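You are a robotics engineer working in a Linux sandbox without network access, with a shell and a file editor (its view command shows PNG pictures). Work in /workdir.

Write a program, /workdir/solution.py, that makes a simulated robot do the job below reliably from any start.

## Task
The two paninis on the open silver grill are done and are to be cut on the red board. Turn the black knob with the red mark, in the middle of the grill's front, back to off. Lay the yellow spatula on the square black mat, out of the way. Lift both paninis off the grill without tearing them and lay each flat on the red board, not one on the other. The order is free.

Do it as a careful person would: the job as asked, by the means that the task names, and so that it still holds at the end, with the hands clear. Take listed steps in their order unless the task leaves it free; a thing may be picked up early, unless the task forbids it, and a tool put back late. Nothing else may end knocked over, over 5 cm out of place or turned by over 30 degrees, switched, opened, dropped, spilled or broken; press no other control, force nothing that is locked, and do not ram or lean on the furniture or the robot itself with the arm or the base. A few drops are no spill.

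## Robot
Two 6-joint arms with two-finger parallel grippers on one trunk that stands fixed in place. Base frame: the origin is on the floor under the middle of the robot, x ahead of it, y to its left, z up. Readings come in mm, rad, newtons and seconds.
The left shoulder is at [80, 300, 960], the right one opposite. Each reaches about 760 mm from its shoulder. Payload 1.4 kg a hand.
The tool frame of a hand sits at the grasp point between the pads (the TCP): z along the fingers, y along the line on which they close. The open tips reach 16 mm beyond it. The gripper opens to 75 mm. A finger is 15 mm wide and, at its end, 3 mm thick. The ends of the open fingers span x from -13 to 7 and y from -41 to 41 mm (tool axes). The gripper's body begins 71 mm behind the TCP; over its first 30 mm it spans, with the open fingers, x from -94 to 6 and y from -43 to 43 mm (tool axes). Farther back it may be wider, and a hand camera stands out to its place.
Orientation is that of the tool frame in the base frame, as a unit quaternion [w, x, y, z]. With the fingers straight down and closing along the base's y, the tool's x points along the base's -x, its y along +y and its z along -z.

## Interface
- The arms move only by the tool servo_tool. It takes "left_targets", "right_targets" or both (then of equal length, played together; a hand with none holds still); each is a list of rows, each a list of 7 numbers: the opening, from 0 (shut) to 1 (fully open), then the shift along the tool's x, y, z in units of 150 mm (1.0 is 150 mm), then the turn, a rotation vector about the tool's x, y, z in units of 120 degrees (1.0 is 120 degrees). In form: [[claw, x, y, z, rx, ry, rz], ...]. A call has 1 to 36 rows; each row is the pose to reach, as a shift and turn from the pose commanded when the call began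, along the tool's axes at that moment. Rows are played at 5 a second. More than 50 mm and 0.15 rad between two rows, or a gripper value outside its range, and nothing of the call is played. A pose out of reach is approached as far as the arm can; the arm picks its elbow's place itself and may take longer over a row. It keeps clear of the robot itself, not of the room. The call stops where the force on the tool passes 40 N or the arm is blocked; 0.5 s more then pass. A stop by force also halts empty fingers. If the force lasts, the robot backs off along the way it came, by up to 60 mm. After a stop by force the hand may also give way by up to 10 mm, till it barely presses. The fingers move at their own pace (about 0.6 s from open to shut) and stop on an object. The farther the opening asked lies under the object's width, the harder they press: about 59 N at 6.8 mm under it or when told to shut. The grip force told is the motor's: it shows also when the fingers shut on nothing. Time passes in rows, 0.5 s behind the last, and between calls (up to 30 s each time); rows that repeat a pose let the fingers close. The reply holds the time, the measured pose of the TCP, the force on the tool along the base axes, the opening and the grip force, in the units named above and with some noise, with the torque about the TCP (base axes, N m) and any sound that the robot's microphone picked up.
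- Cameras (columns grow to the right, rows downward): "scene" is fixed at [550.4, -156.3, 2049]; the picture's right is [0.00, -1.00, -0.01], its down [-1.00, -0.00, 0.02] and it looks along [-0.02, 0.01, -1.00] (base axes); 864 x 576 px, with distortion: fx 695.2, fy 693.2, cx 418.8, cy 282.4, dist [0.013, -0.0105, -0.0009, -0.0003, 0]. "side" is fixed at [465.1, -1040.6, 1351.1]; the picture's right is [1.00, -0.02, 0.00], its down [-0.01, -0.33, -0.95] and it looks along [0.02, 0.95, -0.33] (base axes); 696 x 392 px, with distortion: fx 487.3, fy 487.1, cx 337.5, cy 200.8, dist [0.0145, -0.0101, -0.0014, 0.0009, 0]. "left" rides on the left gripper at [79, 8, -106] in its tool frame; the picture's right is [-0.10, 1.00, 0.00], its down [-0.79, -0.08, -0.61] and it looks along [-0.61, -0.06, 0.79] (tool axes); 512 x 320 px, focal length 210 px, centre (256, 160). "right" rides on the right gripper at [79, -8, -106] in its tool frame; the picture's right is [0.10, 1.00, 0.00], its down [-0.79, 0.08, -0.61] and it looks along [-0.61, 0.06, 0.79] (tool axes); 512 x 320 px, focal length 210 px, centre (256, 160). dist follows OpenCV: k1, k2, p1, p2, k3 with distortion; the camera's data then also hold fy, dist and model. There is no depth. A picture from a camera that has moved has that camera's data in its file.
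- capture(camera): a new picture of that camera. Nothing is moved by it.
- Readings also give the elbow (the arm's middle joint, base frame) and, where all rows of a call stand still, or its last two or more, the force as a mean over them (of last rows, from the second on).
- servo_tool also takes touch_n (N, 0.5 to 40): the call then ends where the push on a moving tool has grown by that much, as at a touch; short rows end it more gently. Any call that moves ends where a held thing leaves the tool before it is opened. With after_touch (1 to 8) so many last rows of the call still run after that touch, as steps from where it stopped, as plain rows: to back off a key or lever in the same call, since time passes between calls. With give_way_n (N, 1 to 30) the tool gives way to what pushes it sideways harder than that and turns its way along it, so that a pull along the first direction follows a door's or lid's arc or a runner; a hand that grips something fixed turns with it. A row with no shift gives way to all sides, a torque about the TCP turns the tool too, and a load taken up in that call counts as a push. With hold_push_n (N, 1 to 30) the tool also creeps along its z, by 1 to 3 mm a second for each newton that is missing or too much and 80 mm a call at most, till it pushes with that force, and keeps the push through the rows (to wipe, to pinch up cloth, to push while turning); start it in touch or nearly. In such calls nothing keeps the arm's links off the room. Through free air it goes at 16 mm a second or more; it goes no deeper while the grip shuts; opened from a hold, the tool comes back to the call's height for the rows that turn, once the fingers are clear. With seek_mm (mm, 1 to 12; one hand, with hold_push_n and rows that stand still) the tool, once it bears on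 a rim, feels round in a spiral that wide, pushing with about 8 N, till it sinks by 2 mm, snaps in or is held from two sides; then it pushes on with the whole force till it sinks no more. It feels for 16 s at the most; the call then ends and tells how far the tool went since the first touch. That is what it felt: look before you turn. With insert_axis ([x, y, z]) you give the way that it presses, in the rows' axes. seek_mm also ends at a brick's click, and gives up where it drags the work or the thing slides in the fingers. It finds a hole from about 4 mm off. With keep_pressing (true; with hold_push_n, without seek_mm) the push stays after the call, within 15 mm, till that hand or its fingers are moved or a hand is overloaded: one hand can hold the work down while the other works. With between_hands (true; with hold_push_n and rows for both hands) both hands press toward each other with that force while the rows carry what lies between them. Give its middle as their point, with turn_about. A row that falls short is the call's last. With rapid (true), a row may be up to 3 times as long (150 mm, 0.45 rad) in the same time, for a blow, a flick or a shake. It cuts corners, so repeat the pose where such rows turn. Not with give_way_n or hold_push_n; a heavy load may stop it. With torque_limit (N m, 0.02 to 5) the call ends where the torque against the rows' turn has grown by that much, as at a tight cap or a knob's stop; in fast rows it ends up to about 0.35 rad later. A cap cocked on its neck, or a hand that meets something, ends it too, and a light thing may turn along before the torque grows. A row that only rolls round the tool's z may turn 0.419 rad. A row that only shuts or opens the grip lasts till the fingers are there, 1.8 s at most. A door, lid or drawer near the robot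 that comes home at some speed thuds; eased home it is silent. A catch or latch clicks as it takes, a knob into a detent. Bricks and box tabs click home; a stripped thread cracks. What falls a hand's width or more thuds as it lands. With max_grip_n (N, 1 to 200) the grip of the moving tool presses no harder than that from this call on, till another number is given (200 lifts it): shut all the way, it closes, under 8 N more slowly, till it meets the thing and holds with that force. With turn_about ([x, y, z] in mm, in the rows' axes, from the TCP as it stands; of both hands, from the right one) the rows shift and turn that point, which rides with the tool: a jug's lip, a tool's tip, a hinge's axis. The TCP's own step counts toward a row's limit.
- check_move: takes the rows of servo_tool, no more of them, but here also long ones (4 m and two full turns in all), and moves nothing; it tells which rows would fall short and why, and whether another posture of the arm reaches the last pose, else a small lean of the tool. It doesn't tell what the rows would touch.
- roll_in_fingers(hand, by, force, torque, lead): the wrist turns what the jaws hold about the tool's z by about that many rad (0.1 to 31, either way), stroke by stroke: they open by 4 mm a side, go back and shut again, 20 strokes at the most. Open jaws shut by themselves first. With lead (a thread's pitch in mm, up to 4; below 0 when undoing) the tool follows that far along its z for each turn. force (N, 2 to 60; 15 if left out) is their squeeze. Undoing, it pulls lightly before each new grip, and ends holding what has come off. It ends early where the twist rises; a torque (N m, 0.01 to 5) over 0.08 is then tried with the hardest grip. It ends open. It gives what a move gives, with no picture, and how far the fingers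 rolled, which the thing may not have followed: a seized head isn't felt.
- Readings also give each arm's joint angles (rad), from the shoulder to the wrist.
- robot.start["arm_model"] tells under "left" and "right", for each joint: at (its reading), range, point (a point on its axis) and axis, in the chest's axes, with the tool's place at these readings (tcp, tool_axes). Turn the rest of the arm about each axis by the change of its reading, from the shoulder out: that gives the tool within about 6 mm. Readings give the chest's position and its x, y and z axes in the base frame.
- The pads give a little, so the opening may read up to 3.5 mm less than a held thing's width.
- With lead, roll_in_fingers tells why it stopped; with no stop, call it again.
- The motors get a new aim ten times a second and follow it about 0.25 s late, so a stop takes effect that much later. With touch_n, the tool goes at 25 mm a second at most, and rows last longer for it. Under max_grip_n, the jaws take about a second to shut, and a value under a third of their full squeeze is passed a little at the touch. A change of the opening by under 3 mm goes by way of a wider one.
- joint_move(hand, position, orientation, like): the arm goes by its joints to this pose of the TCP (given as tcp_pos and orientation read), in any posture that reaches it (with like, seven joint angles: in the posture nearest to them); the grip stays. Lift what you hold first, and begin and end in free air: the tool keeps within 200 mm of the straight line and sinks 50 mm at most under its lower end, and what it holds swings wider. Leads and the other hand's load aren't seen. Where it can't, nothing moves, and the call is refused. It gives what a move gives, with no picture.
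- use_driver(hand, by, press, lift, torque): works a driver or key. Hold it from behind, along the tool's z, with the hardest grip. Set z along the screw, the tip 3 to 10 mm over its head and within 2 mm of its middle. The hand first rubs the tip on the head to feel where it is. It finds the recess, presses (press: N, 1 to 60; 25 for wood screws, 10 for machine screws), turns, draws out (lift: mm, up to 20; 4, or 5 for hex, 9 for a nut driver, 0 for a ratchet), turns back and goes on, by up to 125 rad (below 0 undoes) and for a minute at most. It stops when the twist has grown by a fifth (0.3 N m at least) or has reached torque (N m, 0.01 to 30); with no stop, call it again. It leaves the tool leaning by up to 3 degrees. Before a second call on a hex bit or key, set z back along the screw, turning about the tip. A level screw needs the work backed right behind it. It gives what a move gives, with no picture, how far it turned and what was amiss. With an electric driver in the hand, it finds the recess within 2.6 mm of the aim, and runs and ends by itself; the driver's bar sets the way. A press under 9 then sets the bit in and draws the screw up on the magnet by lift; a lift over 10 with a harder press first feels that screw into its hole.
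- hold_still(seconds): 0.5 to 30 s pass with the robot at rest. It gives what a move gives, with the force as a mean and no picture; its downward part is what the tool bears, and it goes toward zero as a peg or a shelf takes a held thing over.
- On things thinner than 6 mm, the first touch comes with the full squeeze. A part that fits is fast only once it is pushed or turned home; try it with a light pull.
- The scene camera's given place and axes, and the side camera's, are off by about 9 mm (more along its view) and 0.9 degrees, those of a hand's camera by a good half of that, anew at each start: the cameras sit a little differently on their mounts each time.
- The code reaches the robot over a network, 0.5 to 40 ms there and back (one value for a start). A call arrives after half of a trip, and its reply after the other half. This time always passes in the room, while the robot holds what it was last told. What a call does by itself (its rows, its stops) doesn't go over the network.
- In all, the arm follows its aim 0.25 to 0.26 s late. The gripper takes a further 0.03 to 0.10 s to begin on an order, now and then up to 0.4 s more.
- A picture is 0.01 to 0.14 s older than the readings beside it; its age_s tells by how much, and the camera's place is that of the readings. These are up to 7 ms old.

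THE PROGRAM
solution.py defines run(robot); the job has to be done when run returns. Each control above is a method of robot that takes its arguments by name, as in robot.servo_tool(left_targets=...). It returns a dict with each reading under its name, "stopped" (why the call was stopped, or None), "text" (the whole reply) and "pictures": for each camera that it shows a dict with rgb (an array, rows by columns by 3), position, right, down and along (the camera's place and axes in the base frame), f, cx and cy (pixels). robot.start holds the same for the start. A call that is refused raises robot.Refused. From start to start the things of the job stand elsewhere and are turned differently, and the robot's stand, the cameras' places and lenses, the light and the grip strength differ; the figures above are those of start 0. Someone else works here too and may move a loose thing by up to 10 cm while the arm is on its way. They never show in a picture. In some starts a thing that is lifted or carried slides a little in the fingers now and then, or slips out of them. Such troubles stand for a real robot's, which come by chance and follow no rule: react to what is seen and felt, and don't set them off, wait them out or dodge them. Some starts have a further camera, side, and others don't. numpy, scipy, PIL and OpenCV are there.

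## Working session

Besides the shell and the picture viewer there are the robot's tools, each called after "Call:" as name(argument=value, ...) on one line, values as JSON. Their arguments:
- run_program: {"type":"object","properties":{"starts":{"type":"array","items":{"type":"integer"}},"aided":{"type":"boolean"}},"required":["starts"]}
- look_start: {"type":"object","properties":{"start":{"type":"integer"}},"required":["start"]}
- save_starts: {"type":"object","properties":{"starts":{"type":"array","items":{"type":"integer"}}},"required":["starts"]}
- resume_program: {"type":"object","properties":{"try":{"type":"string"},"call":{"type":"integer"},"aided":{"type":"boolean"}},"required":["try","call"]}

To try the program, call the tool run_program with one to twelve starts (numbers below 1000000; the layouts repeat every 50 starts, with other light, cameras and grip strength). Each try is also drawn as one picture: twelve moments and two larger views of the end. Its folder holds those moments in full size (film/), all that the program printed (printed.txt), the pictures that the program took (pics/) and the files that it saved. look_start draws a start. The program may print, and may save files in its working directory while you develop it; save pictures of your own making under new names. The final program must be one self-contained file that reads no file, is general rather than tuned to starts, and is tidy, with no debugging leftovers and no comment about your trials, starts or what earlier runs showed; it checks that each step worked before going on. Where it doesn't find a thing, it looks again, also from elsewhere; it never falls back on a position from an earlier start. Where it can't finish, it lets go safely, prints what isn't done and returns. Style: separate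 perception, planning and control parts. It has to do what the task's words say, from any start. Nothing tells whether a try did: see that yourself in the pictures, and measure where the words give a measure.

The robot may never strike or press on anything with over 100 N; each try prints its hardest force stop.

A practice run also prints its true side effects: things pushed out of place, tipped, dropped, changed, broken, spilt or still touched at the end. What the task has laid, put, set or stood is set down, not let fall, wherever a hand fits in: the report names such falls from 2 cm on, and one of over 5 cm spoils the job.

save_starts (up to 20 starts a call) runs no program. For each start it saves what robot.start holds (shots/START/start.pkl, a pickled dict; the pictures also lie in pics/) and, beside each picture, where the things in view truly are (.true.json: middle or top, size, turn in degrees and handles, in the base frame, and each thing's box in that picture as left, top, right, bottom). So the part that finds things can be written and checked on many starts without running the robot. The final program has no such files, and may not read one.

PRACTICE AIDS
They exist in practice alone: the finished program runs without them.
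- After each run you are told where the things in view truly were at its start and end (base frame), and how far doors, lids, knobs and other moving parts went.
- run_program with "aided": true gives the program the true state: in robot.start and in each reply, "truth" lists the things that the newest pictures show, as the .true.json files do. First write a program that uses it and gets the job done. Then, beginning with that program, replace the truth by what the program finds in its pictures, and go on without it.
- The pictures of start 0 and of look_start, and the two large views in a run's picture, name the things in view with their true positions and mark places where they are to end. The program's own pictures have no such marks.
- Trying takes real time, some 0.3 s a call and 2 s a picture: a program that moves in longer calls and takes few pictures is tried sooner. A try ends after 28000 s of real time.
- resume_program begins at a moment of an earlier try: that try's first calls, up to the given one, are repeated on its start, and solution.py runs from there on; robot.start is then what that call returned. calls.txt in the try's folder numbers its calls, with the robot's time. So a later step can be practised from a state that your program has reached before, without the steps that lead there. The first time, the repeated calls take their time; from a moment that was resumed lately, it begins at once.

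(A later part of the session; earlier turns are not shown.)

```bash
cd /workdir; cat src/f_job.py
```

```text
# ======================================================================================
# Control: the job
# ======================================================================================

NOT_THERE = "the hand does not see it where it lay"


def need(found, complaint):
    if found is None:
        raise Trouble(complaint)
    return found


class Job:
    """Looks at the counter, does the next step that is still open, and looks again."""

    ATTEMPTS = {"knob": 4, "spatula": 10, "panini": 9}

    def __init__(self, robot):
        self.robot = robot
        self.arms = {hand: Arm(robot, hand) for hand in ("right", "left")}
        self.reach = {hand: arm.kinematics for hand, arm in self.arms.items()}
        self.advance = overhead_advance(overhead_view(robot.start["pictures"]["scene"]))
        self.drift = np.zeros(3)        # the overhead camera's error, as measured at the knob
        self.scene = read_scene(Scene(), self.overhead(robot.start))
        self.knob = None
        self.face_up = True             # the spatula, as a hand last saw it

    def work(self):
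        steps = {"knob": self.switch_off, "spatula": self.move_spatula, "panini": self.serve_panini}
        attempts = Counter()
        if not self.scene.complete:
            self.survey()
        while todo := [name for name in self.left_to_do() if attempts[name] < self.ATTEMPTS[name]]:
            attempts[todo[0]] += 1
            try:
                steps[todo[0]]()
            except Trouble as trouble:
                print(f"{todo[0]}: {trouble}")
                self.let_go()
            self.survey()

    def left_to_do(self):
        scene, todo = self.scene, {}
        if not (self.knob and self.knob.off):
            todo["knob"] = "the knob is not at off"
        if not (scene.spatula and scene.mat and spatula_margin(scene.spatula, scene.mat) > -12):
            todo["spatula"] = "the spatula is not on the mat"
        if not scene.board or len(scene.paninis) < 2 or unserved(scene):
            todo["panini"] = "the paninis are not both on the board"
        return todo

    # Looking and keeping safe ----------------------------------------------------------

    def overhead(self, reply=None):
        reply = reply or self.robot.capture(camera="scene")
        view = overhead_view(reply["pictures"]["scene"], self.advance)
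        view.pose = view.pose.shifted(self.drift)
        return view

    def second_looks(self):
        """The counter from overhead once more, then from each raised hand."""
        yield self.overhead()
        for hand, lookout in LOOKOUTS:
            with suppress(Trouble):
                self.arms[hand].travel(lookout, self.scene.obstacles)
                yield self.arms[hand].look()
            self.park()

    def survey(self):
        """Map the counter anew, with the hands out of the way."""
        self.park()
        scene = read_scene(Scene(), self.overhead())
        scene = replace(scene, plate=scene.plate or self.scene.plate)
        looks = self.second_looks()
        while not scene.complete and (view := next(looks, None)):
            scene = read_scene(scene, view)
        self.scene = scene
        self.park()
        if DEBUG: self.tell()

    def inspect(self, arm, viewpoint, measure, complaint):
        """Measure a thing with the hand's camera, from other places too if need be."""
        for shift in ([0, 0, 0], [-40, 15, 10], [-40, -15, 25]):
            arm.travel(viewpoint.shifted(shift), self.scene.obstacles)
            if found := measure(arm.look()):
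                return found
        raise Trouble(complaint)

    def park(self):
        for arm in self.arms.values():
            for _ in range(3):
                if arm.parked:
                    arm.anchor()
                    break
                try:
                    arm.travel(arm.home, self.scene.obstacles)
                except Trouble:
                    arm.withdraw()

    def let_go(self):
        """After a failed step: put back what is still held, open the hands and draw them away."""
        for arm in self.arms.values():
            if arm.holding:
                with suppress(Trouble):
                    if arm.target.gap(arm.taken_at)[0] > 60:
                        z = max(arm.taken_at.p[2] + PANINI_LIFT, arm.target.p[2])
                        arm.move(arm.target.at_height(z), arm.taken_at.at_height(z))
                    arm.move(arm.taken_at, speed=SLOW)
            if not arm.parked:
                with suppress(Trouble):
                    arm.open(KNOB_OPENING if arm.width < 13 else MAX_OPENING)
                arm.withdraw()
            arm.opening = MAX_OPENING

    def carry(self, arm, load, choose_place, hover):
        """Bring the load over its place; choose anew if the board or the mat has been moved."""
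        for _ in range(3):
            if not arm.holding:
                raise Trouble("it has slipped out of the fingers")
            place = need(choose_place(self.scene), "there is no place to lay it")
            arm.travel(place.shifted(hover * UP), self.scene.obstacles, load)
            before = self.scene
            self.scene = follow_surfaces(before, self.overhead())
            if self.scene is before and arm.holding:
                arm.settle(4)
                return place
        raise Trouble("its place keeps moving")

    # The knob --------------------------------------------------------------------------

    def switch_off(self):
        plate = need(self.scene.plate, "the grill is not in sight")
        arm = min(self.arms.values(), key=lambda arm: arm.home.gap(plate)[0])
        knob = self.find_knob(arm)
        if knob.off:
            return
        arm.opening = 50.0
        arm.travel(knob_grasp(knob.pose, knob.angle, 25), [COUNTER])
        arm.settle(2.5, rounds=3)
        knob = need(measure_knob(arm.look(), knob.pose), "the knob is not between the fingers")
        standoff = self.grip_bar(arm, knob)
        angles = np.linspace(knob.angle, -2.0, 20)
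        arm.follow([knob_grasp(knob.pose, angle, standoff) for angle in angles])
        arm.relax()
        arm.target = arm.target.shifted(-5 * knob.pose.R[:, 0])
        arm.open(KNOB_OPENING)
        arm.move(arm.target.shifted(-25 * knob.pose.R[:, 0]))
        arm.opening = MAX_OPENING
        if not self.find_knob(arm).off:
            raise Trouble(f"the knob stands at {self.knob.angle:.0f} degrees")

    def find_knob(self, arm):
        """At first it is known by its red mark, and its place corrects the overhead camera."""
        def measure(view):
            knob = measure_knob(view, guess, (0,) if self.knob else WIDE_SEARCH)
            return knob if knob and (knob.lit or self.knob) else None

        guess = self.knob.pose if self.knob else knob_pose(self.scene.plate)
        knob = self.inspect(arm, knob_view(guess), measure, "the marked knob is not in sight")
        if not self.knob:
            self.drift = (knob.pose.p - guess.p) * [1, 1, 0]
        self.knob = knob
        return knob

    @staticmethod
    def grip_bar(arm, knob):
        """The fingers' gap tells whether they hold the bar, its broad foot or nothing."""
        arm.opening, standoff = KNOB_OPENING, 0.0
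        arm.move(knob_grasp(knob.pose, knob.angle, 18), speed=SLOW)
        for _ in range(3):
            arm.move(knob_grasp(knob.pose, knob.angle, standoff), speed=SLOW)
            arm.settle(2.5)
            if DEBUG: arm.snap()
            width = arm.shut(KNOB_GRIP)
            if 4 < width < 13:
                return standoff
            arm.open(KNOB_OPENING)
            standoff += 5 if width > 4 else -5
        raise Trouble("the fingers missed the knob's bar")

    # The spatula -----------------------------------------------------------------------

    def move_spatula(self):
        spatula = need(self.scene.spatula, "the spatula is not in sight")
        need(self.scene.mat, "the mat is not in sight")
        planned_face_up = self.face_up
        transfer = need(plan_spatula(self.scene, self.reach, planned_face_up),
                        "no hand can take it to the mat")
        arm = self.arms[transfer.hand]
        seen, self.face_up = self.inspect(arm, spatula_view(spatula @ transfer.hold),
                                          partial(measure_spatula, guess=spatula), NOT_THERE)
        if planned_face_up and not self.face_up:
            raise Trouble("it has rolled over and needs another hold")
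        self.grip_neck(arm, seen @ transfer.hold)
        transfer = replace(transfer, hold=transfer.hold.at_height(arm.pose.p[2] - spatula.p[2]))
        arm.lift(arm.target.shifted(SPATULA_LIFT * UP))
        self.scene = replace(self.scene, spatula=None)
        choose_place = partial(plan_laying, kinematics=arm.kinematics, transfer=transfer)
        place = self.carry(arm, spatula_load(transfer.hold), choose_place, SPATULA_HOVER)
        arm.move(place.shifted(-7 * UP), speed=SLOW)
        arm.open(SPATULA_OPENING)
        arm.move(place.shifted(SPATULA_LIFT * UP))
        arm.opening = MAX_OPENING
        self.scene = replace(self.scene, spatula=place @ transfer.hold.inverse())

    @staticmethod
    def grip_neck(arm, grasp):
        """Fingers that get no lower are on the ground; those that meet nothing are too high."""
        arm.opening = SPATULA_OPENING
        arm.move(grasp.advanced(-35))
        arm.settle(3)
        for deeper in (0, 6):
            arm.move(grasp.advanced(deeper), speed=SLOW)
            arm.settle(4, rounds=1)
            if arm.pose.p[2] > arm.target.p[2] + 4:
                arm.relax()
            if DEBUG: arm.snap()
            if 6 < arm.shut(SPATULA_GRIP) < 34:
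                return
            arm.open(SPATULA_OPENING)
        raise Trouble("the fingers missed its neck")

    # The paninis -----------------------------------------------------------------------

    def serve_panini(self):
        need(self.scene.board, "the board is not in sight")
        panini, pinch = need(plan_panini(self.scene, self.reach), "none can be taken to the board")
        if DEBUG: print("PINCH", pinch, panini.pose.p, panini.pose.yaw)
        arm = self.arms[pinch.hand]
        self.pinch_panini(arm, panini, pinch)
        height = arm.pose.p[2] - pinch.tool(panini.pose, 0).p[2]
        arm.lift(lifted(arm.target))
        if DEBUG: arm.snap()
        self.scene = self.scene.without(panini)
        choose_place = partial(plan_serving, kinematics=arm.kinematics, panini=panini, pinch=pinch)
        place = self.carry(arm, pinch.load, choose_place, PANINI_LIFT).shifted(height * UP)
        if DEBUG: arm.snap()
        arm.move(place.shifted(-9 * UP), speed=SLOW)
        if DEBUG: arm.snap()
        arm.open()
        arm.move(*retreat(place))

    def pinch_panini(self, arm, panini, pinch):
        """Slide the open fingers along its sides until it fills them, and squeeze it lightly.

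        If they close far, they have only its very end and must go farther on.
        """
        lying = self.inspect(arm, pinch.view(panini.pose),
                             partial(measure_panini, guess=panini, end=pinch.end), NOT_THERE)
        arm.move(pinch.tool(lying, 84))
        arm.settle(2.5)
        if DEBUG: arm.snap()
        arm.move(pinch.tool(lying, 70), speed=SLOW)
        arm.settle(2)
        short = PINCH_PUSH
        for least_width in (56, 54, 52, 48):
            raised = self.slide_over_ribs(arm, pinch.tool(lying, short))
            if DEBUG: arm.snap()
            width = arm.shut(PANINI_TOUCH)
            if least_width < width < 72 and arm.shut(PANINI_GRIP) > 38:
                return
            arm.open()
            short -= np.clip(0.8 * (63 - width), 6, 22)
            lying = lying.shifted((raised or -1.5) * UP)
        raise Trouble("the fingers found no good hold on it")

    @staticmethod
    def slide_over_ribs(arm, grasp):
        """Fingertips that catch are drawn back and sent on higher; returns by how much."""
        for raised in (0, 4, 8):
            goal = arm.kinematics.drawn_in(grasp.shifted(raised * UP), 3)
            with suppress(Trouble):
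                arm.move(goal, speed=SLOW)
            lag = (goal.p - arm.pose.p) * [1, 1, 0]
            if np.linalg.norm(lag) < 12:
                arm.settle(3, rounds=1)
                return raised
            arm.move(goal.shifted(4 * UP - lag - 6 * unit(lag)))
            arm.settle(2)
        raise Trouble("the fingers are blocked")


def run(robot):
    job = Job(robot)
    try:
        job.work()
    except Exception as error:      # whatever it is, the hands must end empty and clear
        print(f"Giving up: {error!r}")
        if DEBUG: print(traceback.format_exc())
        job.let_go()
        job.park()
    for complaint in job.left_to_do().values():
        print(f"Not done: {complaint}.")
```

View /workdir/runs/040_start432/film.png

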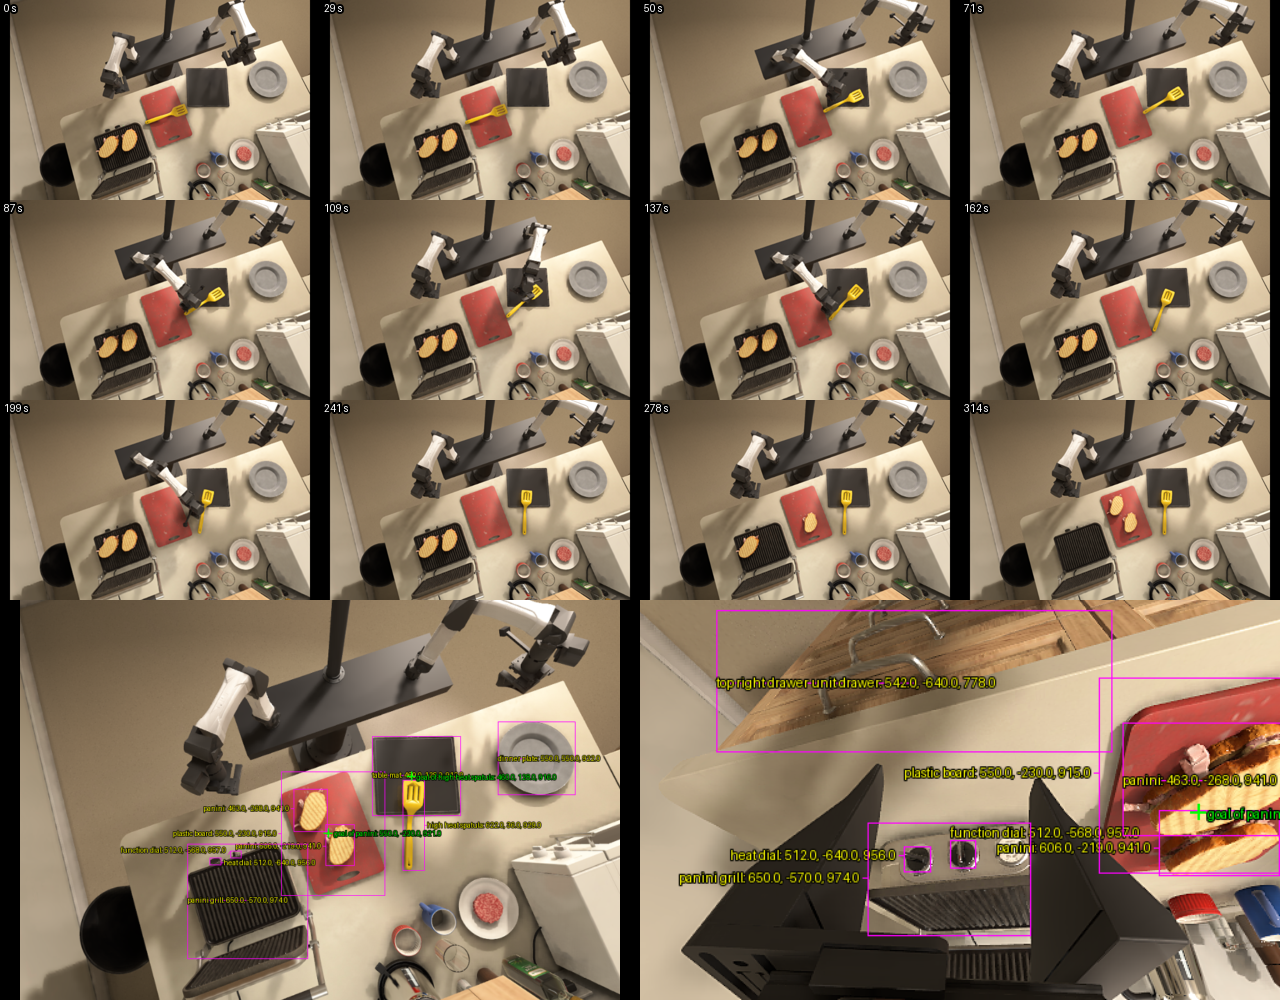

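```bash
cd /workdir; cat src/a_head.py src/c_hand.py
```

```text
"""Turn the grill off, lay the spatula on the mat and both paninis on the board.

The overhead camera gives a rough map of the counter.  Before each grasp the hand's
own camera measures the thing against the fingers, and after each step a new picture
tells whether it worked.  Lengths are in mm, in the robot's base frame.
"""
import itertools
from collections import Counter
from contextlib import suppress
from dataclasses import dataclass, replace
from functools import partial

import cv2
import numpy as np
from scipy.ndimage import gaussian_filter1d, minimum_filter1d
from scipy.spatial.transform import Rotation

# ======================================================================================
# Sizes of the room, the things and the hand
# ======================================================================================

COUNTER_FRONT, COUNTER_Z = 315.0, 910.0
BOARD_SIZE, BOARD_Z = (379.0, 259.0), COUNTER_Z + 11
MAT_SIZE, MAT_Z = (301.0, 291.0), COUNTER_Z + 6
PLATE_SIZE, PLATE_Z = (240.0, 314.0), COUNTER_Z + 94       # the grill's black cooking plate
PANINI_THICKNESS = 40.0

# The grill's casing with its knobs, and its open lid: middle of the top, from the plate, and size.
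GRILL_PARTS = (((0, 0, -20), (286, 334)), ((210, 0, 330), (170, 390)))

# The middle knob in the frame of the plate: its disc's centre and its axis (inward).
KNOB_OFFSET = np.array([-123.0, 2.0, -48.0])
KNOB_AXIS = np.array([0.985, 0.0, -0.174])
KNOB_RADIUS, KNOB_BAR_HEIGHT = 18.5, 18.0
PANEL_HEIGHT = 69.3         # of the grill's front, which bears the knobs

# The spatula as it lies: place along it (blade positive), half width, height.
SPATULA_PROFILE = np.array([
    [-155, 3, 4], [-150, 9, 5], [-140, 12, 7], [-110, 13, 13], [-70, 13, 21],
    [-30, 10.5, 28], [0, 9, 31], [20, 9, 29], [36, 10.5, 22], [50, 17, 15],
    [62, 28, 9], [72, 35, 5], [110, 37, 4], [150, 35, 6], [155, 31, 6]], float)
SPATULA_PARTS = (((-45, 0, 35), (220, 28)), ((105, 0, 12), (100, 74)))
SPATULA_FEET = np.array([[85.0, 0, 0], [-135.0, 0, 0]])
SPATULA_MIDDLE = np.array([0, 0, 16.5])
SPATULA_NECK, SPATULA_HANDLE = np.array([-10.0, 0, 27.0]), np.array([-60.0, 0, 17.0])

# In tool axes: a finger's rim, with y counted outward from its pad, and the hand's camera.
FINGER = np.array([[-58, 0, -62], [-9.5, 0, 12], [5.5, 0, 15.6], [5.5, 2.5, 15.6],
                   [6, 7, -12], [6, 23, -49], [6, 24, -62]])
CAMERA = np.array([79.0, 0.0, -106.0])
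MAX_OPENING = 75.0

# How the things are held.
KNOB_SLANT = 20.0           # degrees between the fingers and the knob's axis
KNOB_TIP_GAP = 7.0          # from the fingertips to the knob's disc
PINCH_TIP_GAP = 6.0         # from the fingertips to what a panini lies on
PINCH_SEAT = 48.0           # from the TCP to a panini's middle once it fills the open jaws
PINCH_PUSH = 33.0           # the hand goes on to here, so that it surely does
ELBOW_ROOM = 12.0           # a panini that is nearer to another thing may be leaning on it
SPATULA_LIFT, SPATULA_HOVER, PANINI_LIFT = 45.0, 35.0, 50.0
KNOB_OPENING, SPATULA_OPENING = 26.0, 48.0
KNOB_GRIP, SPATULA_GRIP = 20.0, 30.0        # N
PANINI_TOUCH, PANINI_GRIP = 8.0, 12.0       # N, to feel its width and to carry it


# ======================================================================================
# Geometry
# ======================================================================================

UP = np.array([0.0, 0.0, 1.0])


def rot(vector):
    return Rotation.from_rotvec(vector).as_matrix()


def rotvec(matrix):
    return Rotation.from_matrix(matrix).as_rotvec()


def turn(axis, degrees):
    return rot(np.asarray(axis, float) * np.radians(degrees))


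def unit(vector):
    return vector / np.linalg.norm(vector, axis=-1, keepdims=True)


def wrap(degrees, period=360.0):
    return (degrees + period / 2) % period - period / 2


@dataclass(frozen=True)
class Pose:
    p: np.ndarray
    R: np.ndarray

    @staticmethod
    def flat(x, y, z, yaw):
        return Pose(np.array([x, y, z], float), turn(UP, yaw))

    @property
    def yaw(self):
        return float(np.degrees(np.arctan2(self.R[1, 0], self.R[0, 0])))

    def apply(self, points):
        return np.asarray(points, float) @ self.R.T + self.p

    def local(self, points):
        return (np.asarray(points, float) - self.p) @ self.R

    def __matmul__(self, other):
        return Pose(self.apply(other.p), self.R @ other.R)

    def inverse(self):
        return Pose(-self.R.T @ self.p, self.R.T)

    def shifted(self, shift):
        return Pose(self.p + shift, self.R)

    def advanced(self, distance):
        """Shifted along its own z, which for a hand is along the fingers."""
        return self.shifted(distance * self.R[:, 2])

    def at_height(self, z):
        return self.shifted(UP * (z - self.p[2]))

    def toward(self, other, share):
        return Pose(self.p + share * (other.p - self.p),
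                    rot(share * rotvec(other.R @ self.R.T)) @ self.R)

    def gap(self, other):
        """Distance in mm and angle in degrees to another pose."""
        return (float(np.linalg.norm(other.p - self.p)),
                float(np.degrees(np.linalg.norm(rotvec(other.R @ self.R.T)))))


@dataclass(frozen=True)
class Block:
    """An upright box with rounded corners, given by the middle of its top."""
    top: Pose
    size: tuple
    rounding: float = 0.0

    def distance(self, points):
        """Seen from above; negative inside."""
        beyond = np.abs(self.top.local(points)[:, :2]) - np.array(self.size) / 2 + self.rounding
        return (np.linalg.norm(np.maximum(beyond, 0), axis=1) + np.minimum(beyond.max(axis=1), 0)
                - self.rounding)


def resample(polygon, count):
    """Evenly spaced points on a closed polygon."""
    closed = np.vstack([polygon, polygon[:1]])
    arc = np.r_[0, np.cumsum(np.linalg.norm(np.diff(closed, axis=0), axis=1))]
    at = (np.arange(count) + 0.5) * arc[-1] / count
    return np.column_stack([np.interp(at, arc, column) for column in closed.T])


def rectangle(size):
    corners = np.array([[1, 1, 0], [-1, 1, 0], [-1, -1, 0], [1, -1, 0]]) * np.r_[size, 0] / 2
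    return resample(corners, 120)


# ======================================================================================
# The map of the counter
# ======================================================================================

COUNTER = Block(Pose.flat(COUNTER_FRONT + 350, 0, COUNTER_Z, 0), (700, 3000))

SPATULA_OUTLINE = resample(np.vstack([SPATULA_PROFILE, SPATULA_PROFILE[::-1] * [1, -1, 1]]), 140)

# The spatula can rest face up, on its back or on either edge: its poses in a level frame.
SPATULA_LIES = [Pose(SPATULA_MIDDLE - R @ SPATULA_MIDDLE, R)
                for R in (turn([1, 0, 0], roll) for roll in (0, 180, 127, -127))]


@dataclass(frozen=True)
class Knob:
    pose: Pose              # at the middle of its disc: x inward along its axis, z toward off
    angle: float            # degrees clockwise from off
    lit: bool               # its red mark glows while the grill is on

    @property
    def off(self):
        return abs(self.angle) < 6 and not self.lit


@dataclass(frozen=True)
class Panini:
    pose: Pose              # at the middle of its underside, x along its length
    outline: np.ndarray     # in that frame

    @property
    def footprint(self):
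        return self.pose.apply(self.outline)

    @property
    def block(self):
        size = np.ptp(self.outline, axis=0)[:2] + 4
        return Block(self.pose.shifted(UP * PANINI_THICKNESS), tuple(size), size[1] / 2)


@dataclass(frozen=True)
class Scene:
    """Where the things lie; None for those that have not been found."""
    plate: Pose = None
    board: Pose = None
    mat: Pose = None
    spatula: Pose = None
    paninis: tuple = ()

    @property
    def complete(self):
        return all((self.plate, self.board, self.mat, self.spatula)) and len(self.paninis) == 2

    @property
    def surfaces(self):
        known = ((self.plate, PLATE_SIZE), (self.board, BOARD_SIZE), (self.mat, MAT_SIZE))
        return [COUNTER] + [Block(pose, size) for pose, size in known if pose]

    @property
    def obstacles(self):
        blocks = self.surfaces + [panini.block for panini in self.paninis]
        for pose, parts in ((self.plate, GRILL_PARTS), (self.spatula, SPATULA_PARTS)):
            if pose:
                blocks += [Block(pose @ Pose.flat(*top, 0), size) for top, size in parts]
        return blocks

    def support(self, points):
        """The height of the surface under each point."""
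        return np.max([np.where(block.distance(points) < 0, block.top.p[2], COUNTER_Z)
                       for block in self.surfaces], axis=0)

    def rested(self, spatula):
        """A spatula's pose at the height at which its blade and its handle bear it."""
        soles = [self.support(spatula.apply(SPATULA_FEET + [along, 0, 0])) for along in (-20, 20)]
        return spatula.at_height(np.max(soles, axis=0).mean())

    def without(self, panini):
        return replace(self, paninis=tuple(other for other in self.paninis if other is not panini))


# ======================================================================================
# Perception: measuring with the hand cameras
# ======================================================================================

WIDE_SEARCH = (-30, -15, 0, 15, 30)     # mm; a hand sees things that far from where it expects them


def finger_rims(opening):
    return [(FINGER + [0, opening / 2, 0]) * [1, side, 1] for side in (1, -1)]


class HandCamera:
    """Takes its white from the counter and its true place from the fingers that it shows."""

    def __init__(self, picture, tool, opening):
        view = View(picture)
        grid = Grid(view, COUNTER_Z, 4.0)
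        x, y = np.moveaxis(grid.points[..., :2] - tool.p[:2], -1, 0)
        ahead = (np.abs(x - 150) < 70) & (np.abs(y) < 330)
        self.white = counter_colour(grid.warp(view.rgb)[ahead])
        self.shades, self.mount_shift = [], np.zeros(3)
        self.learn_mount(picture, tool, opening)

    def view(self, picture, tool, opening):
        """The picture, with what the hand itself hides marked as out of sight."""
        self.learn_mount(picture, tool, opening)
        view = View(picture, self.mount_shift).balance(self.white)
        body = np.array(list(itertools.product((6, -94), (-45, 45), (-54, -80))))
        hidden = np.zeros(view.visible.shape, np.uint8)
        for part in (*finger_rims(opening), body):
            pixels = view.project(tool.apply(part)).astype(np.int32)
            cv2.fillConvexPoly(hidden, cv2.convexHull(pixels), 1)
        view.visible = 1.0 - cv2.dilate(hidden, np.ones((5, 5), np.uint8)).astype(np.float32)
        return view

    def learn_mount(self, picture, tool, opening):
        """In the mean of several pictures the open fingers stay sharp and the rest fades."""
        if opening < MAX_OPENING - 2:
            return
        view = View(picture)
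        self.shades.append(-np.log(view.rgb.mean(axis=2, dtype=np.float32) + 8))
        fingers = traced(*[resample(rim, 80) for rim in finger_rims(opening)])
        seen, share = search_contour(view, np.mean(self.shades, axis=0), fingers, tool,
                                     (4, 4, 4, 0.1, 0.1, 0.1), (-6, 0, 6))
        if DEBUG: self.share = share
        if share > 0.3:
            self.mount_shift = (tool.p - seen.p) @ view.pose.R


def knob_pose(plate):
    """Where the middle knob is to be expected on a grill with this plate."""
    axes = np.column_stack([KNOB_AXIS, [0, 1, 0], np.cross(KNOB_AXIS, [0, 1, 0])])
    return plate @ Pose(KNOB_OFFSET, axes)


def panel_patch(view, image, knob, height):
    """A map as seen on a plane in front of the knob's disc, with the places left and up of it."""
    left, up = np.meshgrid(np.arange(-110, 110, 0.5), np.arange(-70, 70, 0.5))
    pixels = view.project(knob.apply(np.stack([np.full_like(up, -height), left, up], axis=-1)))
    clear = cv2.erode(sample(view.visible, pixels), np.ones((9, 9), np.uint8)) > 0.9
    return sample(image, pixels), clear, left, up


def line_direction(patch, region, left, up, angles):
    """Of these angles, clockwise from up, the one along which a patch has the straightest edges."""
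    to_up, to_left = (slope[region] for slope in np.gradient(cv2.GaussianBlur(patch, (0, 0), 1.5)))
    left, up = left[region], up[region]

    def sharpness(angle):
        c, s = np.cos(np.radians(angle)), np.sin(np.radians(angle))
        lines = (10 * (left * c + up * s) + 1500).astype(int)
        sums = np.bincount(lines, to_left * c + to_up * s, 3000)
        return (gaussian_filter1d(sums, 5.0) ** 2).sum()

    return float(max(angles, key=sharpness))


def corrected_range(view, knob):
    """Move the knob along the line of sight until the grill's front shows at its true height."""
    patch, clear, left, up = panel_patch(view, view.light, knob, 0.0)
    clear &= np.abs(left) < 90
    counts, up = clear.sum(axis=1), up[:, 0]
    slope = np.gradient(gaussian_filter1d((patch * clear).sum(axis=1) / np.maximum(counts, 1), 1.5))
    slope *= minimum_filter1d(counts, 9) > 20
    top = np.argmin(slope * (np.abs(up - 34) < 6))
    bottom = np.argmax(slope * (np.abs(up + 37) < 6))
    scale = PANEL_HEIGHT / max(up[top] - up[bottom], 1.0)
    return knob.shifted((scale - 1) * (knob.p - view.pose.p)) if abs(scale - 1) < 0.09 else knob


def measure_knob(view, guess, shifts=(0,)):
    """The black disc near a guess, preferring one that bears a red mark; or None."""
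    bearings = np.linspace(0, 2 * np.pi, 48, endpoint=False)
    rim = traced(KNOB_RADIUS * np.column_stack([0 * bearings, np.sin(bearings), np.cos(bearings)]))
    shade, mark = np.log(view.light + 0.05), ramp(view.redness, 0.12, 0.25)

    def glows(pose):
        patch, _, left, up = panel_patch(view, mark, pose, KNOB_BAR_HEIGHT)
        return patch[np.hypot(left, up) < KNOB_RADIUS].sum() > 20

    pose, share = search_contour(view, ramp(shade, -0.3, -1.9), rim, guess,
                                 (12, 12, 12, 0, 0, 0), shifts, favoured=glows)
    if DEBUG: print(f"   knob share {share:.2f} {pose.p}", end=" ")
    if share < 0.5:
        return None
    patch, clear, left, up = panel_patch(view, shade, pose, 0.0)
    casing = line_direction(patch, clear & (np.abs(up) > 29), left, up, np.arange(80, 100, 0.5))
    pose = corrected_range(view, pose @ Pose(np.zeros(3), turn([1, 0, 0], casing - 90)))
    patch, clear, left, up = panel_patch(view, shade, pose, 0.7 * KNOB_BAR_HEIGHT)
    angle = line_direction(patch, clear & (np.hypot(left, up) < 14), left, up, range(-45, 135))
    if DEBUG: print(f"{pose.p} casing {casing - 90:.1f} angle {angle:.1f} lit {glows(pose)}")
    return Knob(pose, angle, glows(pose))


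def measure_spatula(view, guess):
    """Its level frame, true above all where it is held, and whether it is face up; or None."""
    fits = []
    for rolled, lie in enumerate(SPATULA_LIES):
        pose, share = search_contour(view, view.yellow, traced(lie.apply(SPATULA_OUTLINE)), guess,
                                     (12, 12, 7, 3, 3, 4), WIDE_SEARCH)
        spot = lie.apply(SPATULA_HANDLE if rolled else SPATULA_NECK)
        level = Pose.flat(0, 0, 0, pose.yaw)
        level = level.shifted(pose.apply(spot) - level.apply(spot * [1, 0, 1]))
        fits.append((share, level, not rolled))
    if DEBUG: print("   spatula share", '/'.join(f"{100 * f[0]:.0f}" for f in fits), max(fits, key=lambda f: f[0])[1].p - guess.p)
    share, level, face_up = max(fits, key=lambda fit: fit[0] + 0.08 * fit[2])
    return (level, face_up) if share > 0.55 and level.gap(guess)[0] < 40 else None


def measure_panini(view, guess, end):
    """Where it lies, true above all at that end; or None.

    Its picture tells the bearing well, but the range only roughly.
    """
    solid = np.vstack([guess.outline + UP * z for z in (1.0, PANINI_THICKNESS - 1.0)])
    pose, share = search_contour(view, view.bread, silhouette(solid), guess.pose,
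                                 (8, 8, 6, 2, 2, 3), WIDE_SEARCH)
    shift, sight = pose.apply(end) - guess.pose.apply(end), unit(pose.apply(end) - view.pose.p)
    farther = shift @ sight
    if DEBUG: print(f"   panini share {share:.2f} {shift} farther {farther:.1f} {np.degrees(rotvec(pose.R @ guess.pose.R.T))}")
    if share < 0.6 or abs(farther) > 35:
        return None
    return guess.pose.shifted(shift - 0.6 * farther * sight)
```

```bash
cd /workdir; cat src/d_plan.py
```

```text
# ======================================================================================
# Planning: reach, room and routes
# ======================================================================================

class Kinematics:
    """An arm: a turning base, three joints that bend in one upright plane, and a wrist."""

    JOINTS = [0, 1, 3, 4, 5, 6]

    def __init__(self, start, hand):
        model = start["arm_model"][hand]
        chest = Pose(np.array(start["chest position"]), np.array(start["chest axes"]).T)
        self.rest = np.array(model["at"])[self.JOINTS]
        self.low, self.high = np.array(model["range"])[self.JOINTS].T
        self.points = chest.apply(model["point"])[self.JOINTS]
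        self.axes = unit(np.array(model["axis"])[self.JOINTS]) @ chest.R.T
        tool_axes = rot(rotvec(np.array(model["tool_axes"]).T))
        self.tool = chest @ Pose(np.array(model["tcp"]), tool_axes)
        base, shoulder, elbow, forearm, bend, roll = self.points
        self.base = base
        self.shoulder = np.array([np.linalg.norm((shoulder - base)[:2]), shoulder[2]])
        self.wrist = np.r_[self.tool.local(roll)[:2], self.tool.local(bend)[2]]
        corners = [shoulder, elbow, forearm, self.tool.apply(self.wrist)]
        self.links = np.linalg.norm(np.diff(corners, axis=0), axis=1)
        self.sense = np.sign(self._angles(self.forward(self.rest + 0.01)) - self._angles(self.tool))
        self.zero = self.rest - self.sense * self._angles(self.tool)

    def _angles(self, tool):
        upper, fore, last = self.links
        fingers = tool.R[:, 2]
        x, y, z = tool.apply(self.wrist) - self.base * [1, 1, 0]
        out, side = unit(np.array([[x, y, 0], [-y, x, 0]]))
        pitch = np.pi - np.arctan2(fingers @ out, -fingers[2])
        ahead = np.hypot(x, y) - last * np.sin(pitch) - self.shoulder[0]
        up = z - last * np.cos(pitch) - self.shoulder[1]
        cosine = (ahead ** 2 + up ** 2 - upper ** 2 - fore ** 2) / (2 * upper * fore)
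        bend = np.arccos(np.clip(cosine, -1, 1))
        lean = np.arctan2(ahead, up) - np.arctan2(fore * np.sin(bend), upper + fore * np.cos(bend))
        pin = (out * np.cos(pitch) - UP * np.sin(pitch)) @ tool.R
        return np.array([np.arctan2(y, x), lean, bend, pitch - lean - bend,
                         np.arccos(np.clip(fingers @ side, -1, 1)), np.arctan2(-pin[1], pin[0])])

    def solve(self, tool):
        return self.sense * self._angles(tool) + self.zero

    def forward(self, angles):
        tool = self.tool
        for point, axis, change in reversed(list(zip(self.points, self.axes, angles - self.rest))):
            R = rot(axis * change)
            tool = Pose(point - R @ point, R) @ tool
        return tool

    def reaches(self, tools, spare=0.0):
        """Whether the arm gets to all poses with that many mm to spare before any limit."""
        low, high = self.low + spare / 150, self.high - spare / 150
        low[2] = self.zero[2] + 2 * np.arccos(1 - (spare + 0.5) / self.links[:2].sum())
        return all(np.all((low < angles) & (angles < high)) for angles in map(self.solve, tools))

    def drawn_in(self, tool, spare):
        """The pose itself or, if that stretches the arm too far, one nearer to the shoulder."""
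        inward = unit((self.base - tool.p) * [1, 1, 0])
        poses = (tool.shifted(step * inward) for step in range(0, 90, 3))
        return next((pose for pose in poses if self.reaches([pose], spare)), tool)


def hand_axes(heading, tilt, lean=0.0):
    """Fingers down, tilted toward a heading and leant to its left; they close across it."""
    return (turn(UP, heading) @ turn([1, 0, 0], lean) @ turn([0, -1, 0], tilt)
            @ np.diag([-1.0, 1.0, -1.0]))


def finger_tips(opening):
    """Shapes are spheres in tool axes: x, y, z and radius."""
    return np.array([[x, side * opening / 2, z, 2] for x, _, z in FINGER[1:3] for side in (1, -1)])


def hand_body(hand, opening=MAX_OPENING):
    fingers = np.array([[6, 10, -15, 2], [6, 24, -55, 2], [-58, 24, -62, 2]])
    flanks = np.vstack([fingers + [0, opening / 2, 0, 0], [-94, 43, -71, 2], [0, 38, -100, 6]])
    camera = np.r_[CAMERA + [0, 8 if hand == "left" else -8, 0], 15]
    return np.vstack([flanks, flanks * [1, -1, 1, 1], camera, [40, 0, -106, 8], [-44, 0, -166, 50]])


def rise(tool, shape, obstacles, margin):
    """How far the tool must go up for its shape to clear the obstacles; negative if it does."""
    points, reach = tool.apply(shape[:, :3]), shape[:, 3] + margin
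    lowest = points[:, 2] - reach
    return max(np.where(block.distance(points) < reach, block.top.p[2] - lowest, -np.inf).max()
               for block in obstacles)


def plan_route(kinematics, start, goal, shape, obstacles, margin, first_margin):
    """The joints' straight way between two poses, raised just enough to pass over everything.

    The margin grows from the first one, so that the hand leaves a neighbour without climbing it.
    """
    first, last = kinematics.solve(start), kinematics.solve(goal)
    count = 3 + int(np.abs(last - first).max() / 0.02)
    way = [kinematics.forward(angles) for angles in np.linspace(first, last, count)]
    places = np.array([tool.p for tool in way])
    travelled = np.r_[0, np.cumsum(np.linalg.norm(np.diff(places[:, :2], axis=0), axis=1) + 2)]
    margins = np.minimum(margin, first_margin + 0.3 * travelled)
    rises = [max(rise(tool, shape, obstacles, room), 0) for tool, room in zip(way, margins)]
    heights = (places[:, 2] + rises - 1.2 * np.abs(travelled[:, None] - travelled)).max(axis=1)
    route = [kinematics.drawn_in(tool.at_height(z), 10) for tool, z in zip(way, heights)]
    raised = [tool for tool, extra in zip(route, heights - places[:, 2]) if extra > 1]
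    return route + [goal] if kinematics.reaches(raised, 4) else None


def home_pose(hand):
    """Beside the robot, clear of the counter and of the overhead camera's view of it."""
    side = 1 if hand == "left" else -1
    return Pose(np.array([270.0, side * 500.0, 1060.0]), hand_axes(side * 20, 15))


# Raised poses, rolled so that the hand's camera looks down on each third of the counter.
LOOKOUTS = [(hand, Pose(np.array([x, y, 1190.0]), hand_axes(0, 42) @ turn(UP, roll)))
            for hand, x, y, roll in (("right", 460, -460, 130), ("right", 390, -220, -125),
                                     ("left", 390, 230, 125))]


# ======================================================================================
# Planning: the knob
# ======================================================================================

def knob_view(knob):
    """A tool pose from which the camera looks along the knob's axis."""
    return Pose(knob.apply([-80, 0, 0]), knob.R @ hand_axes(0, 50))


def knob_grasp(knob, angle, standoff=0.0):
    """The pads on both flanks of the bar, which stands at that angle from off."""
    R = knob.R @ turn([1, 0, 0], angle) @ hand_axes(0, 90 - KNOB_SLANT)
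    return Pose(knob.apply([-KNOB_TIP_GAP - standoff, 0, 0]) - R @ [-2, 0, 14], R)


# ======================================================================================
# Planning: the spatula
# ======================================================================================

@dataclass(frozen=True)
class Transfer:
    """Which hand takes the spatula, how it holds it in the spatula's frame, and where it goes."""
    hand: str
    hold: Pose
    goal: Pose
    onto_mat: bool = True


def spatula_holds(limit, face_up):
    """Holds across the neck with the reach that each must have to spare; the least awkward first.

    Unless it is face up, its neck lies on the ground, and the handle is taken instead.
    """
    tilt_costs, spare_costs = {0: 0, 15: 4.5, 30: 9, 45: 40}, {40: 0, 28: 8.4, 16: 16.8, 8: 40}
    options = itertools.product((0, 180), tilt_costs, range(-42, 43, 7), spare_costs)
    rated = [(tilt_costs[tilt] + abs(lean) + spare_costs[spare], (heading, tilt, lean), spare)
             for heading, tilt, lean, spare in options]
    spot, floor = (SPATULA_NECK, 1) if face_up else (SPATULA_HANDLE, -5)
    holds = []
    for awkwardness, angles, spare in sorted(rated, key=lambda option: option[0]):
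        if awkwardness <= limit:
            R = hand_axes(*angles)
            hold = Pose(spot - R @ [-2, 0, 5], R).advanced(6)
            lowest = hold.apply(finger_tips(SPATULA_OPENING)[:, :3])[:, 2].min()
            holds.append((hold.advanced(min(lowest - floor, 0) / -R[2, 2]), spare))
    return holds


def spatula_load(hold):
    """The shape of the held spatula, for planning its route."""
    return np.insert(hold.local(SPATULA_PROFILE[::2] * [1, 0, 0]), 3, 5, axis=1)


def spatula_view(tool):
    return tool.advanced(-45).shifted(25 * UP)


def spatula_margin(spatula, mat):
    """How far the spatula's outline stays inside the mat."""
    return -Block(mat, MAT_SIZE).distance(spatula.apply(SPATULA_OUTLINE)).max()


def mat_places(scene):
    """Along a diagonal, where the whole spatula fits; those clear of the counter's edge first."""
    places = [scene.rested(scene.mat @ Pose.flat(0, 0, 0, corner + skew) @ Pose.flat(-12, 0, 0, 0))
              for skew, corner in itertools.product((0, 8, -8), (45, 135, 225, 315))]
    return sorted(places, key=lambda place: COUNTER.distance(place.apply(SPATULA_FEET)).max() > 0)


def relay_places(scene):
    """Places between the shoulders where one hand can leave the spatula for the other."""
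    def free(place):
        outline = place.apply(SPATULA_OUTLINE)
        touched = place.apply([*SPATULA_FEET, SPATULA_NECK])
        return (COUNTER.distance(outline).max() < -5
                and all(np.abs(block.distance(touched)).min() > 25 for block in scene.surfaces)
                and all(panini.block.distance(outline).min() > 30 for panini in scene.paninis))

    spots = sorted(itertools.product(range(420, 541, 30), range(-60, 121, 30)),
                   key=lambda spot: np.hypot(spot[0] - 480, spot[1] - 20))
    places = (Pose.flat(x, y, 0, yaw) for x, y in spots for yaw in range(0, 360, 20))
    return [scene.rested(place) for place in places if free(place)]


def spatula_transfers(scene, arms, holds, start, goals):
    """Every way in which one of the arms can bring the spatula from a start to a goal."""
    obstacles = replace(scene, spatula=None).obstacles

    def possible(hand, tool, spare):
        way = [spatula_view(tool), tool.shifted(SPATULA_LIFT * UP), tool.advanced(-35), tool]
        body = hand_body(hand, SPATULA_OPENING)
        return (arms[hand].reaches(way, spare)
                and all(rise(pose, body, obstacles, 4 + spare / 5) < 0 for pose in way))

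    for (hold, spare), hand in itertools.product(holds, arms):
        if possible(hand, start @ hold, spare):
            for goal in goals:
                if possible(hand, goal @ hold, spare):
                    yield Transfer(hand, hold, goal)


def plan_spatula(scene, arms, face_up):
    """Straight to the mat if one hand reaches both; else to where the other hand can take over."""
    goals = mat_places(scene)

    def direct(limit):
        holds = spatula_holds(limit, face_up)
        yield from spatula_transfers(scene, arms, holds, scene.spatula, goals)

    def relayed(limit):
        holds = spatula_holds(limit, face_up)
        for transfer in spatula_transfers(scene, arms, holds, scene.spatula, relay_places(scene)):
            other = {hand: arms[hand] for hand in arms if hand != transfer.hand}
            if any(spatula_transfers(scene, other, holds, transfer.goal, goals)):
                yield replace(transfer, onto_mat=False)

    ways = direct(42), relayed(30), relayed(42), direct(70), relayed(70), relayed(125)
    return next(itertools.chain(*ways), None)


def plan_laying(scene, kinematics, transfer):
    """The tool pose that lays the held spatula down, on the mat as it lies now."""
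    goals = [transfer.goal]
    if transfer.onto_mat and spatula_margin(transfer.goal, scene.mat) < 0:
        goals = mat_places(scene) + relay_places(scene)
    for tool in (goal @ transfer.hold for goal in goals):
        if kinematics.reaches([tool.shifted(SPATULA_HOVER * UP)], 5):
            return tool
    return None


# ======================================================================================
# Planning: the paninis
# ======================================================================================

@dataclass(frozen=True)
class Pinch:
    """A hold on one end of a panini, which is wider in the middle than the gripper opens."""
    hand: str
    heading: float          # from the panini's length axis
    tilt: float
    offset: float           # to the left, so that both fingers pass the blunt end

    @property
    def end(self):
        """Where the fingers meet the panini, in its frame."""
        return Pose.flat(0, 0, 0, self.heading).apply([-55, self.offset, 10])

    def tool(self, panini, short):
        """With the TCP that far short of the middle and the fingertips just off the ground."""
        R = hand_axes(0, self.tilt)
        place = np.array([-short, self.offset, PINCH_TIP_GAP - (R @ FINGER[2])[2]])
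        return panini @ Pose.flat(0, 0, 0, self.heading) @ Pose(place, R)

    def view(self, panini):
        """In front of the panini, with the camera no lower than its top."""
        tool = self.tool(panini, 90)
        return tool.shifted(max(25, panini.p[2] + PANINI_THICKNESS - tool.apply(CAMERA)[2]) * UP)

    @property
    def load(self):
        """The shape of the held panini, whose far end droops."""
        tool = self.tool(Pose.flat(0, 0, 0, -self.heading), PINCH_SEAT)
        centres = tool.local([[-45, 0, 18], [5, 24, 0], [5, -24, 0], [50, 0, -16]])
        return np.insert(centres, 3, 20, axis=1)


def lifted(tool):
    """Where a panini is taken from a grasp: up, and a little toward the robot."""
    return tool.shifted(PANINI_LIFT * UP - 15 * unit(tool.R[:, 2] * [1, 1, 0]))


def retreat(tool):
    """The open hand's way off a panini that it has laid down."""
    back = -unit(tool.R[:, 2] * [1, 1, 0])
    return [tool.shifted(15 * UP + 25 * back), tool.shifted(65 * UP + 40 * back)]


def end_offset(panini, heading):
    """How far the middle of the near end lies to the left, looking along a heading."""
    ahead, left, _ = (resample(panini.outline, 200) @ turn(UP, heading)).T
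    end = left[ahead < ahead.min() + 16]
    return float(end.min() + end.max()) / 2


def plan_pinch(scene, arms, panini):
    """The straightest hold with the most reach to spare for which the hand has room."""
    def awkwardness(option):
        skew, tilt, spare = option
        return 0.07 * skew ** 2 + abs(tilt - 46) - 2.5 * spare

    obstacles = scene.without(panini).obstacles
    options = itertools.product(range(-30, 31, 5), range(20, 76, 5), (12, 8, 4))
    for skew, tilt, spare in sorted(options, key=awkwardness):
        for heading, hand in itertools.product((skew, 180 + skew), arms):
            pinch = Pinch(hand, heading, tilt, end_offset(panini, heading))
            grasp, body = pinch.tool(panini.pose, PINCH_PUSH), hand_body(hand)
            way = [pinch.view(panini.pose), pinch.tool(panini.pose, 75), grasp]
            if (arms[hand].reaches(way + [lifted(grasp)], spare)
                    and all(rise(tool, body, obstacles, 2 + 0.6 * spare) < 0 for tool in way)):
                return pinch
    return None


def panini_margin(panini, scene):
    """How far a panini stays inside the board and away from the other things on it."""
    footprint = panini.footprint
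    others = [block for block in scene.without(panini).obstacles if block.top.p[2] > BOARD_Z]
    return min([-Block(scene.board, BOARD_SIZE).distance(footprint).max()]
               + [block.distance(footprint).min() - ELBOW_ROOM for block in others])


def unserved(scene):
    """The paninis that do not yet lie free on the board, nearest first."""
    return sorted((panini for panini in scene.paninis if panini_margin(panini, scene) < -3),
                  key=lambda panini: panini.pose.gap(scene.board)[0])


def plan_serving(scene, kinematics, panini, pinch):
    """The tool pose that lays the held panini on a free part of the board.

    The first takes the far half, so that the second is not carried over it.
    """
    obstacles, board = scene.obstacles, Block(scene.board, BOARD_SIZE)
    first = any(board.distance(other.footprint).min() > 0 for other in scene.paninis)
    wish = scene.board.p + ([65, 20, 0] if first else [-75, -15, 0])

    def cost(place):
        margin = panini_margin(replace(panini, pose=place), scene)
        awkwardness = np.linalg.norm(place.p - wish) + abs(wrap(place.yaw + pinch.heading + 30))
        return 0.1 * awkwardness - min(margin, 40) if margin > 8 else np.inf

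    spots = list(itertools.product(range(-130, 131, 10), range(-70, 71, 10), [0]))[::2]
    places = [Pose.flat(*spot, heading - pinch.heading)
              for spot in scene.board.apply(spots) for heading in range(-90, 91, 15)]
    tilts = sorted(range(25, 61, 5), key=lambda tilt: abs(tilt - pinch.tilt - 1))[:5]
    for price, place in sorted(zip(map(cost, places), places), key=lambda pair: pair[0]):
        if price == np.inf:
            break
        for tool in (replace(pinch, tilt=tilt).tool(place, PINCH_SEAT) for tilt in tilts):
            if (kinematics.reaches([tool, tool.shifted(60 * UP)], 15)
                    and kinematics.reaches(retreat(tool), 8)
                    and rise(tool, hand_body(pinch.hand), obstacles, 12) < 0):
                return tool
    return None


def plan_panini(scene, arms):
    """The next panini to take and the pinch for it, provided that there is a place for it."""
    choices = [arms] + [{hand: arms[hand]} for hand in arms]
    for panini, hands in itertools.product(unserved(scene), choices):
        pinch = plan_pinch(scene, hands, panini)
        if pinch and plan_serving(scene.without(panini), arms[pinch.hand], panini, pinch):
            return panini, pinch
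    return None
```

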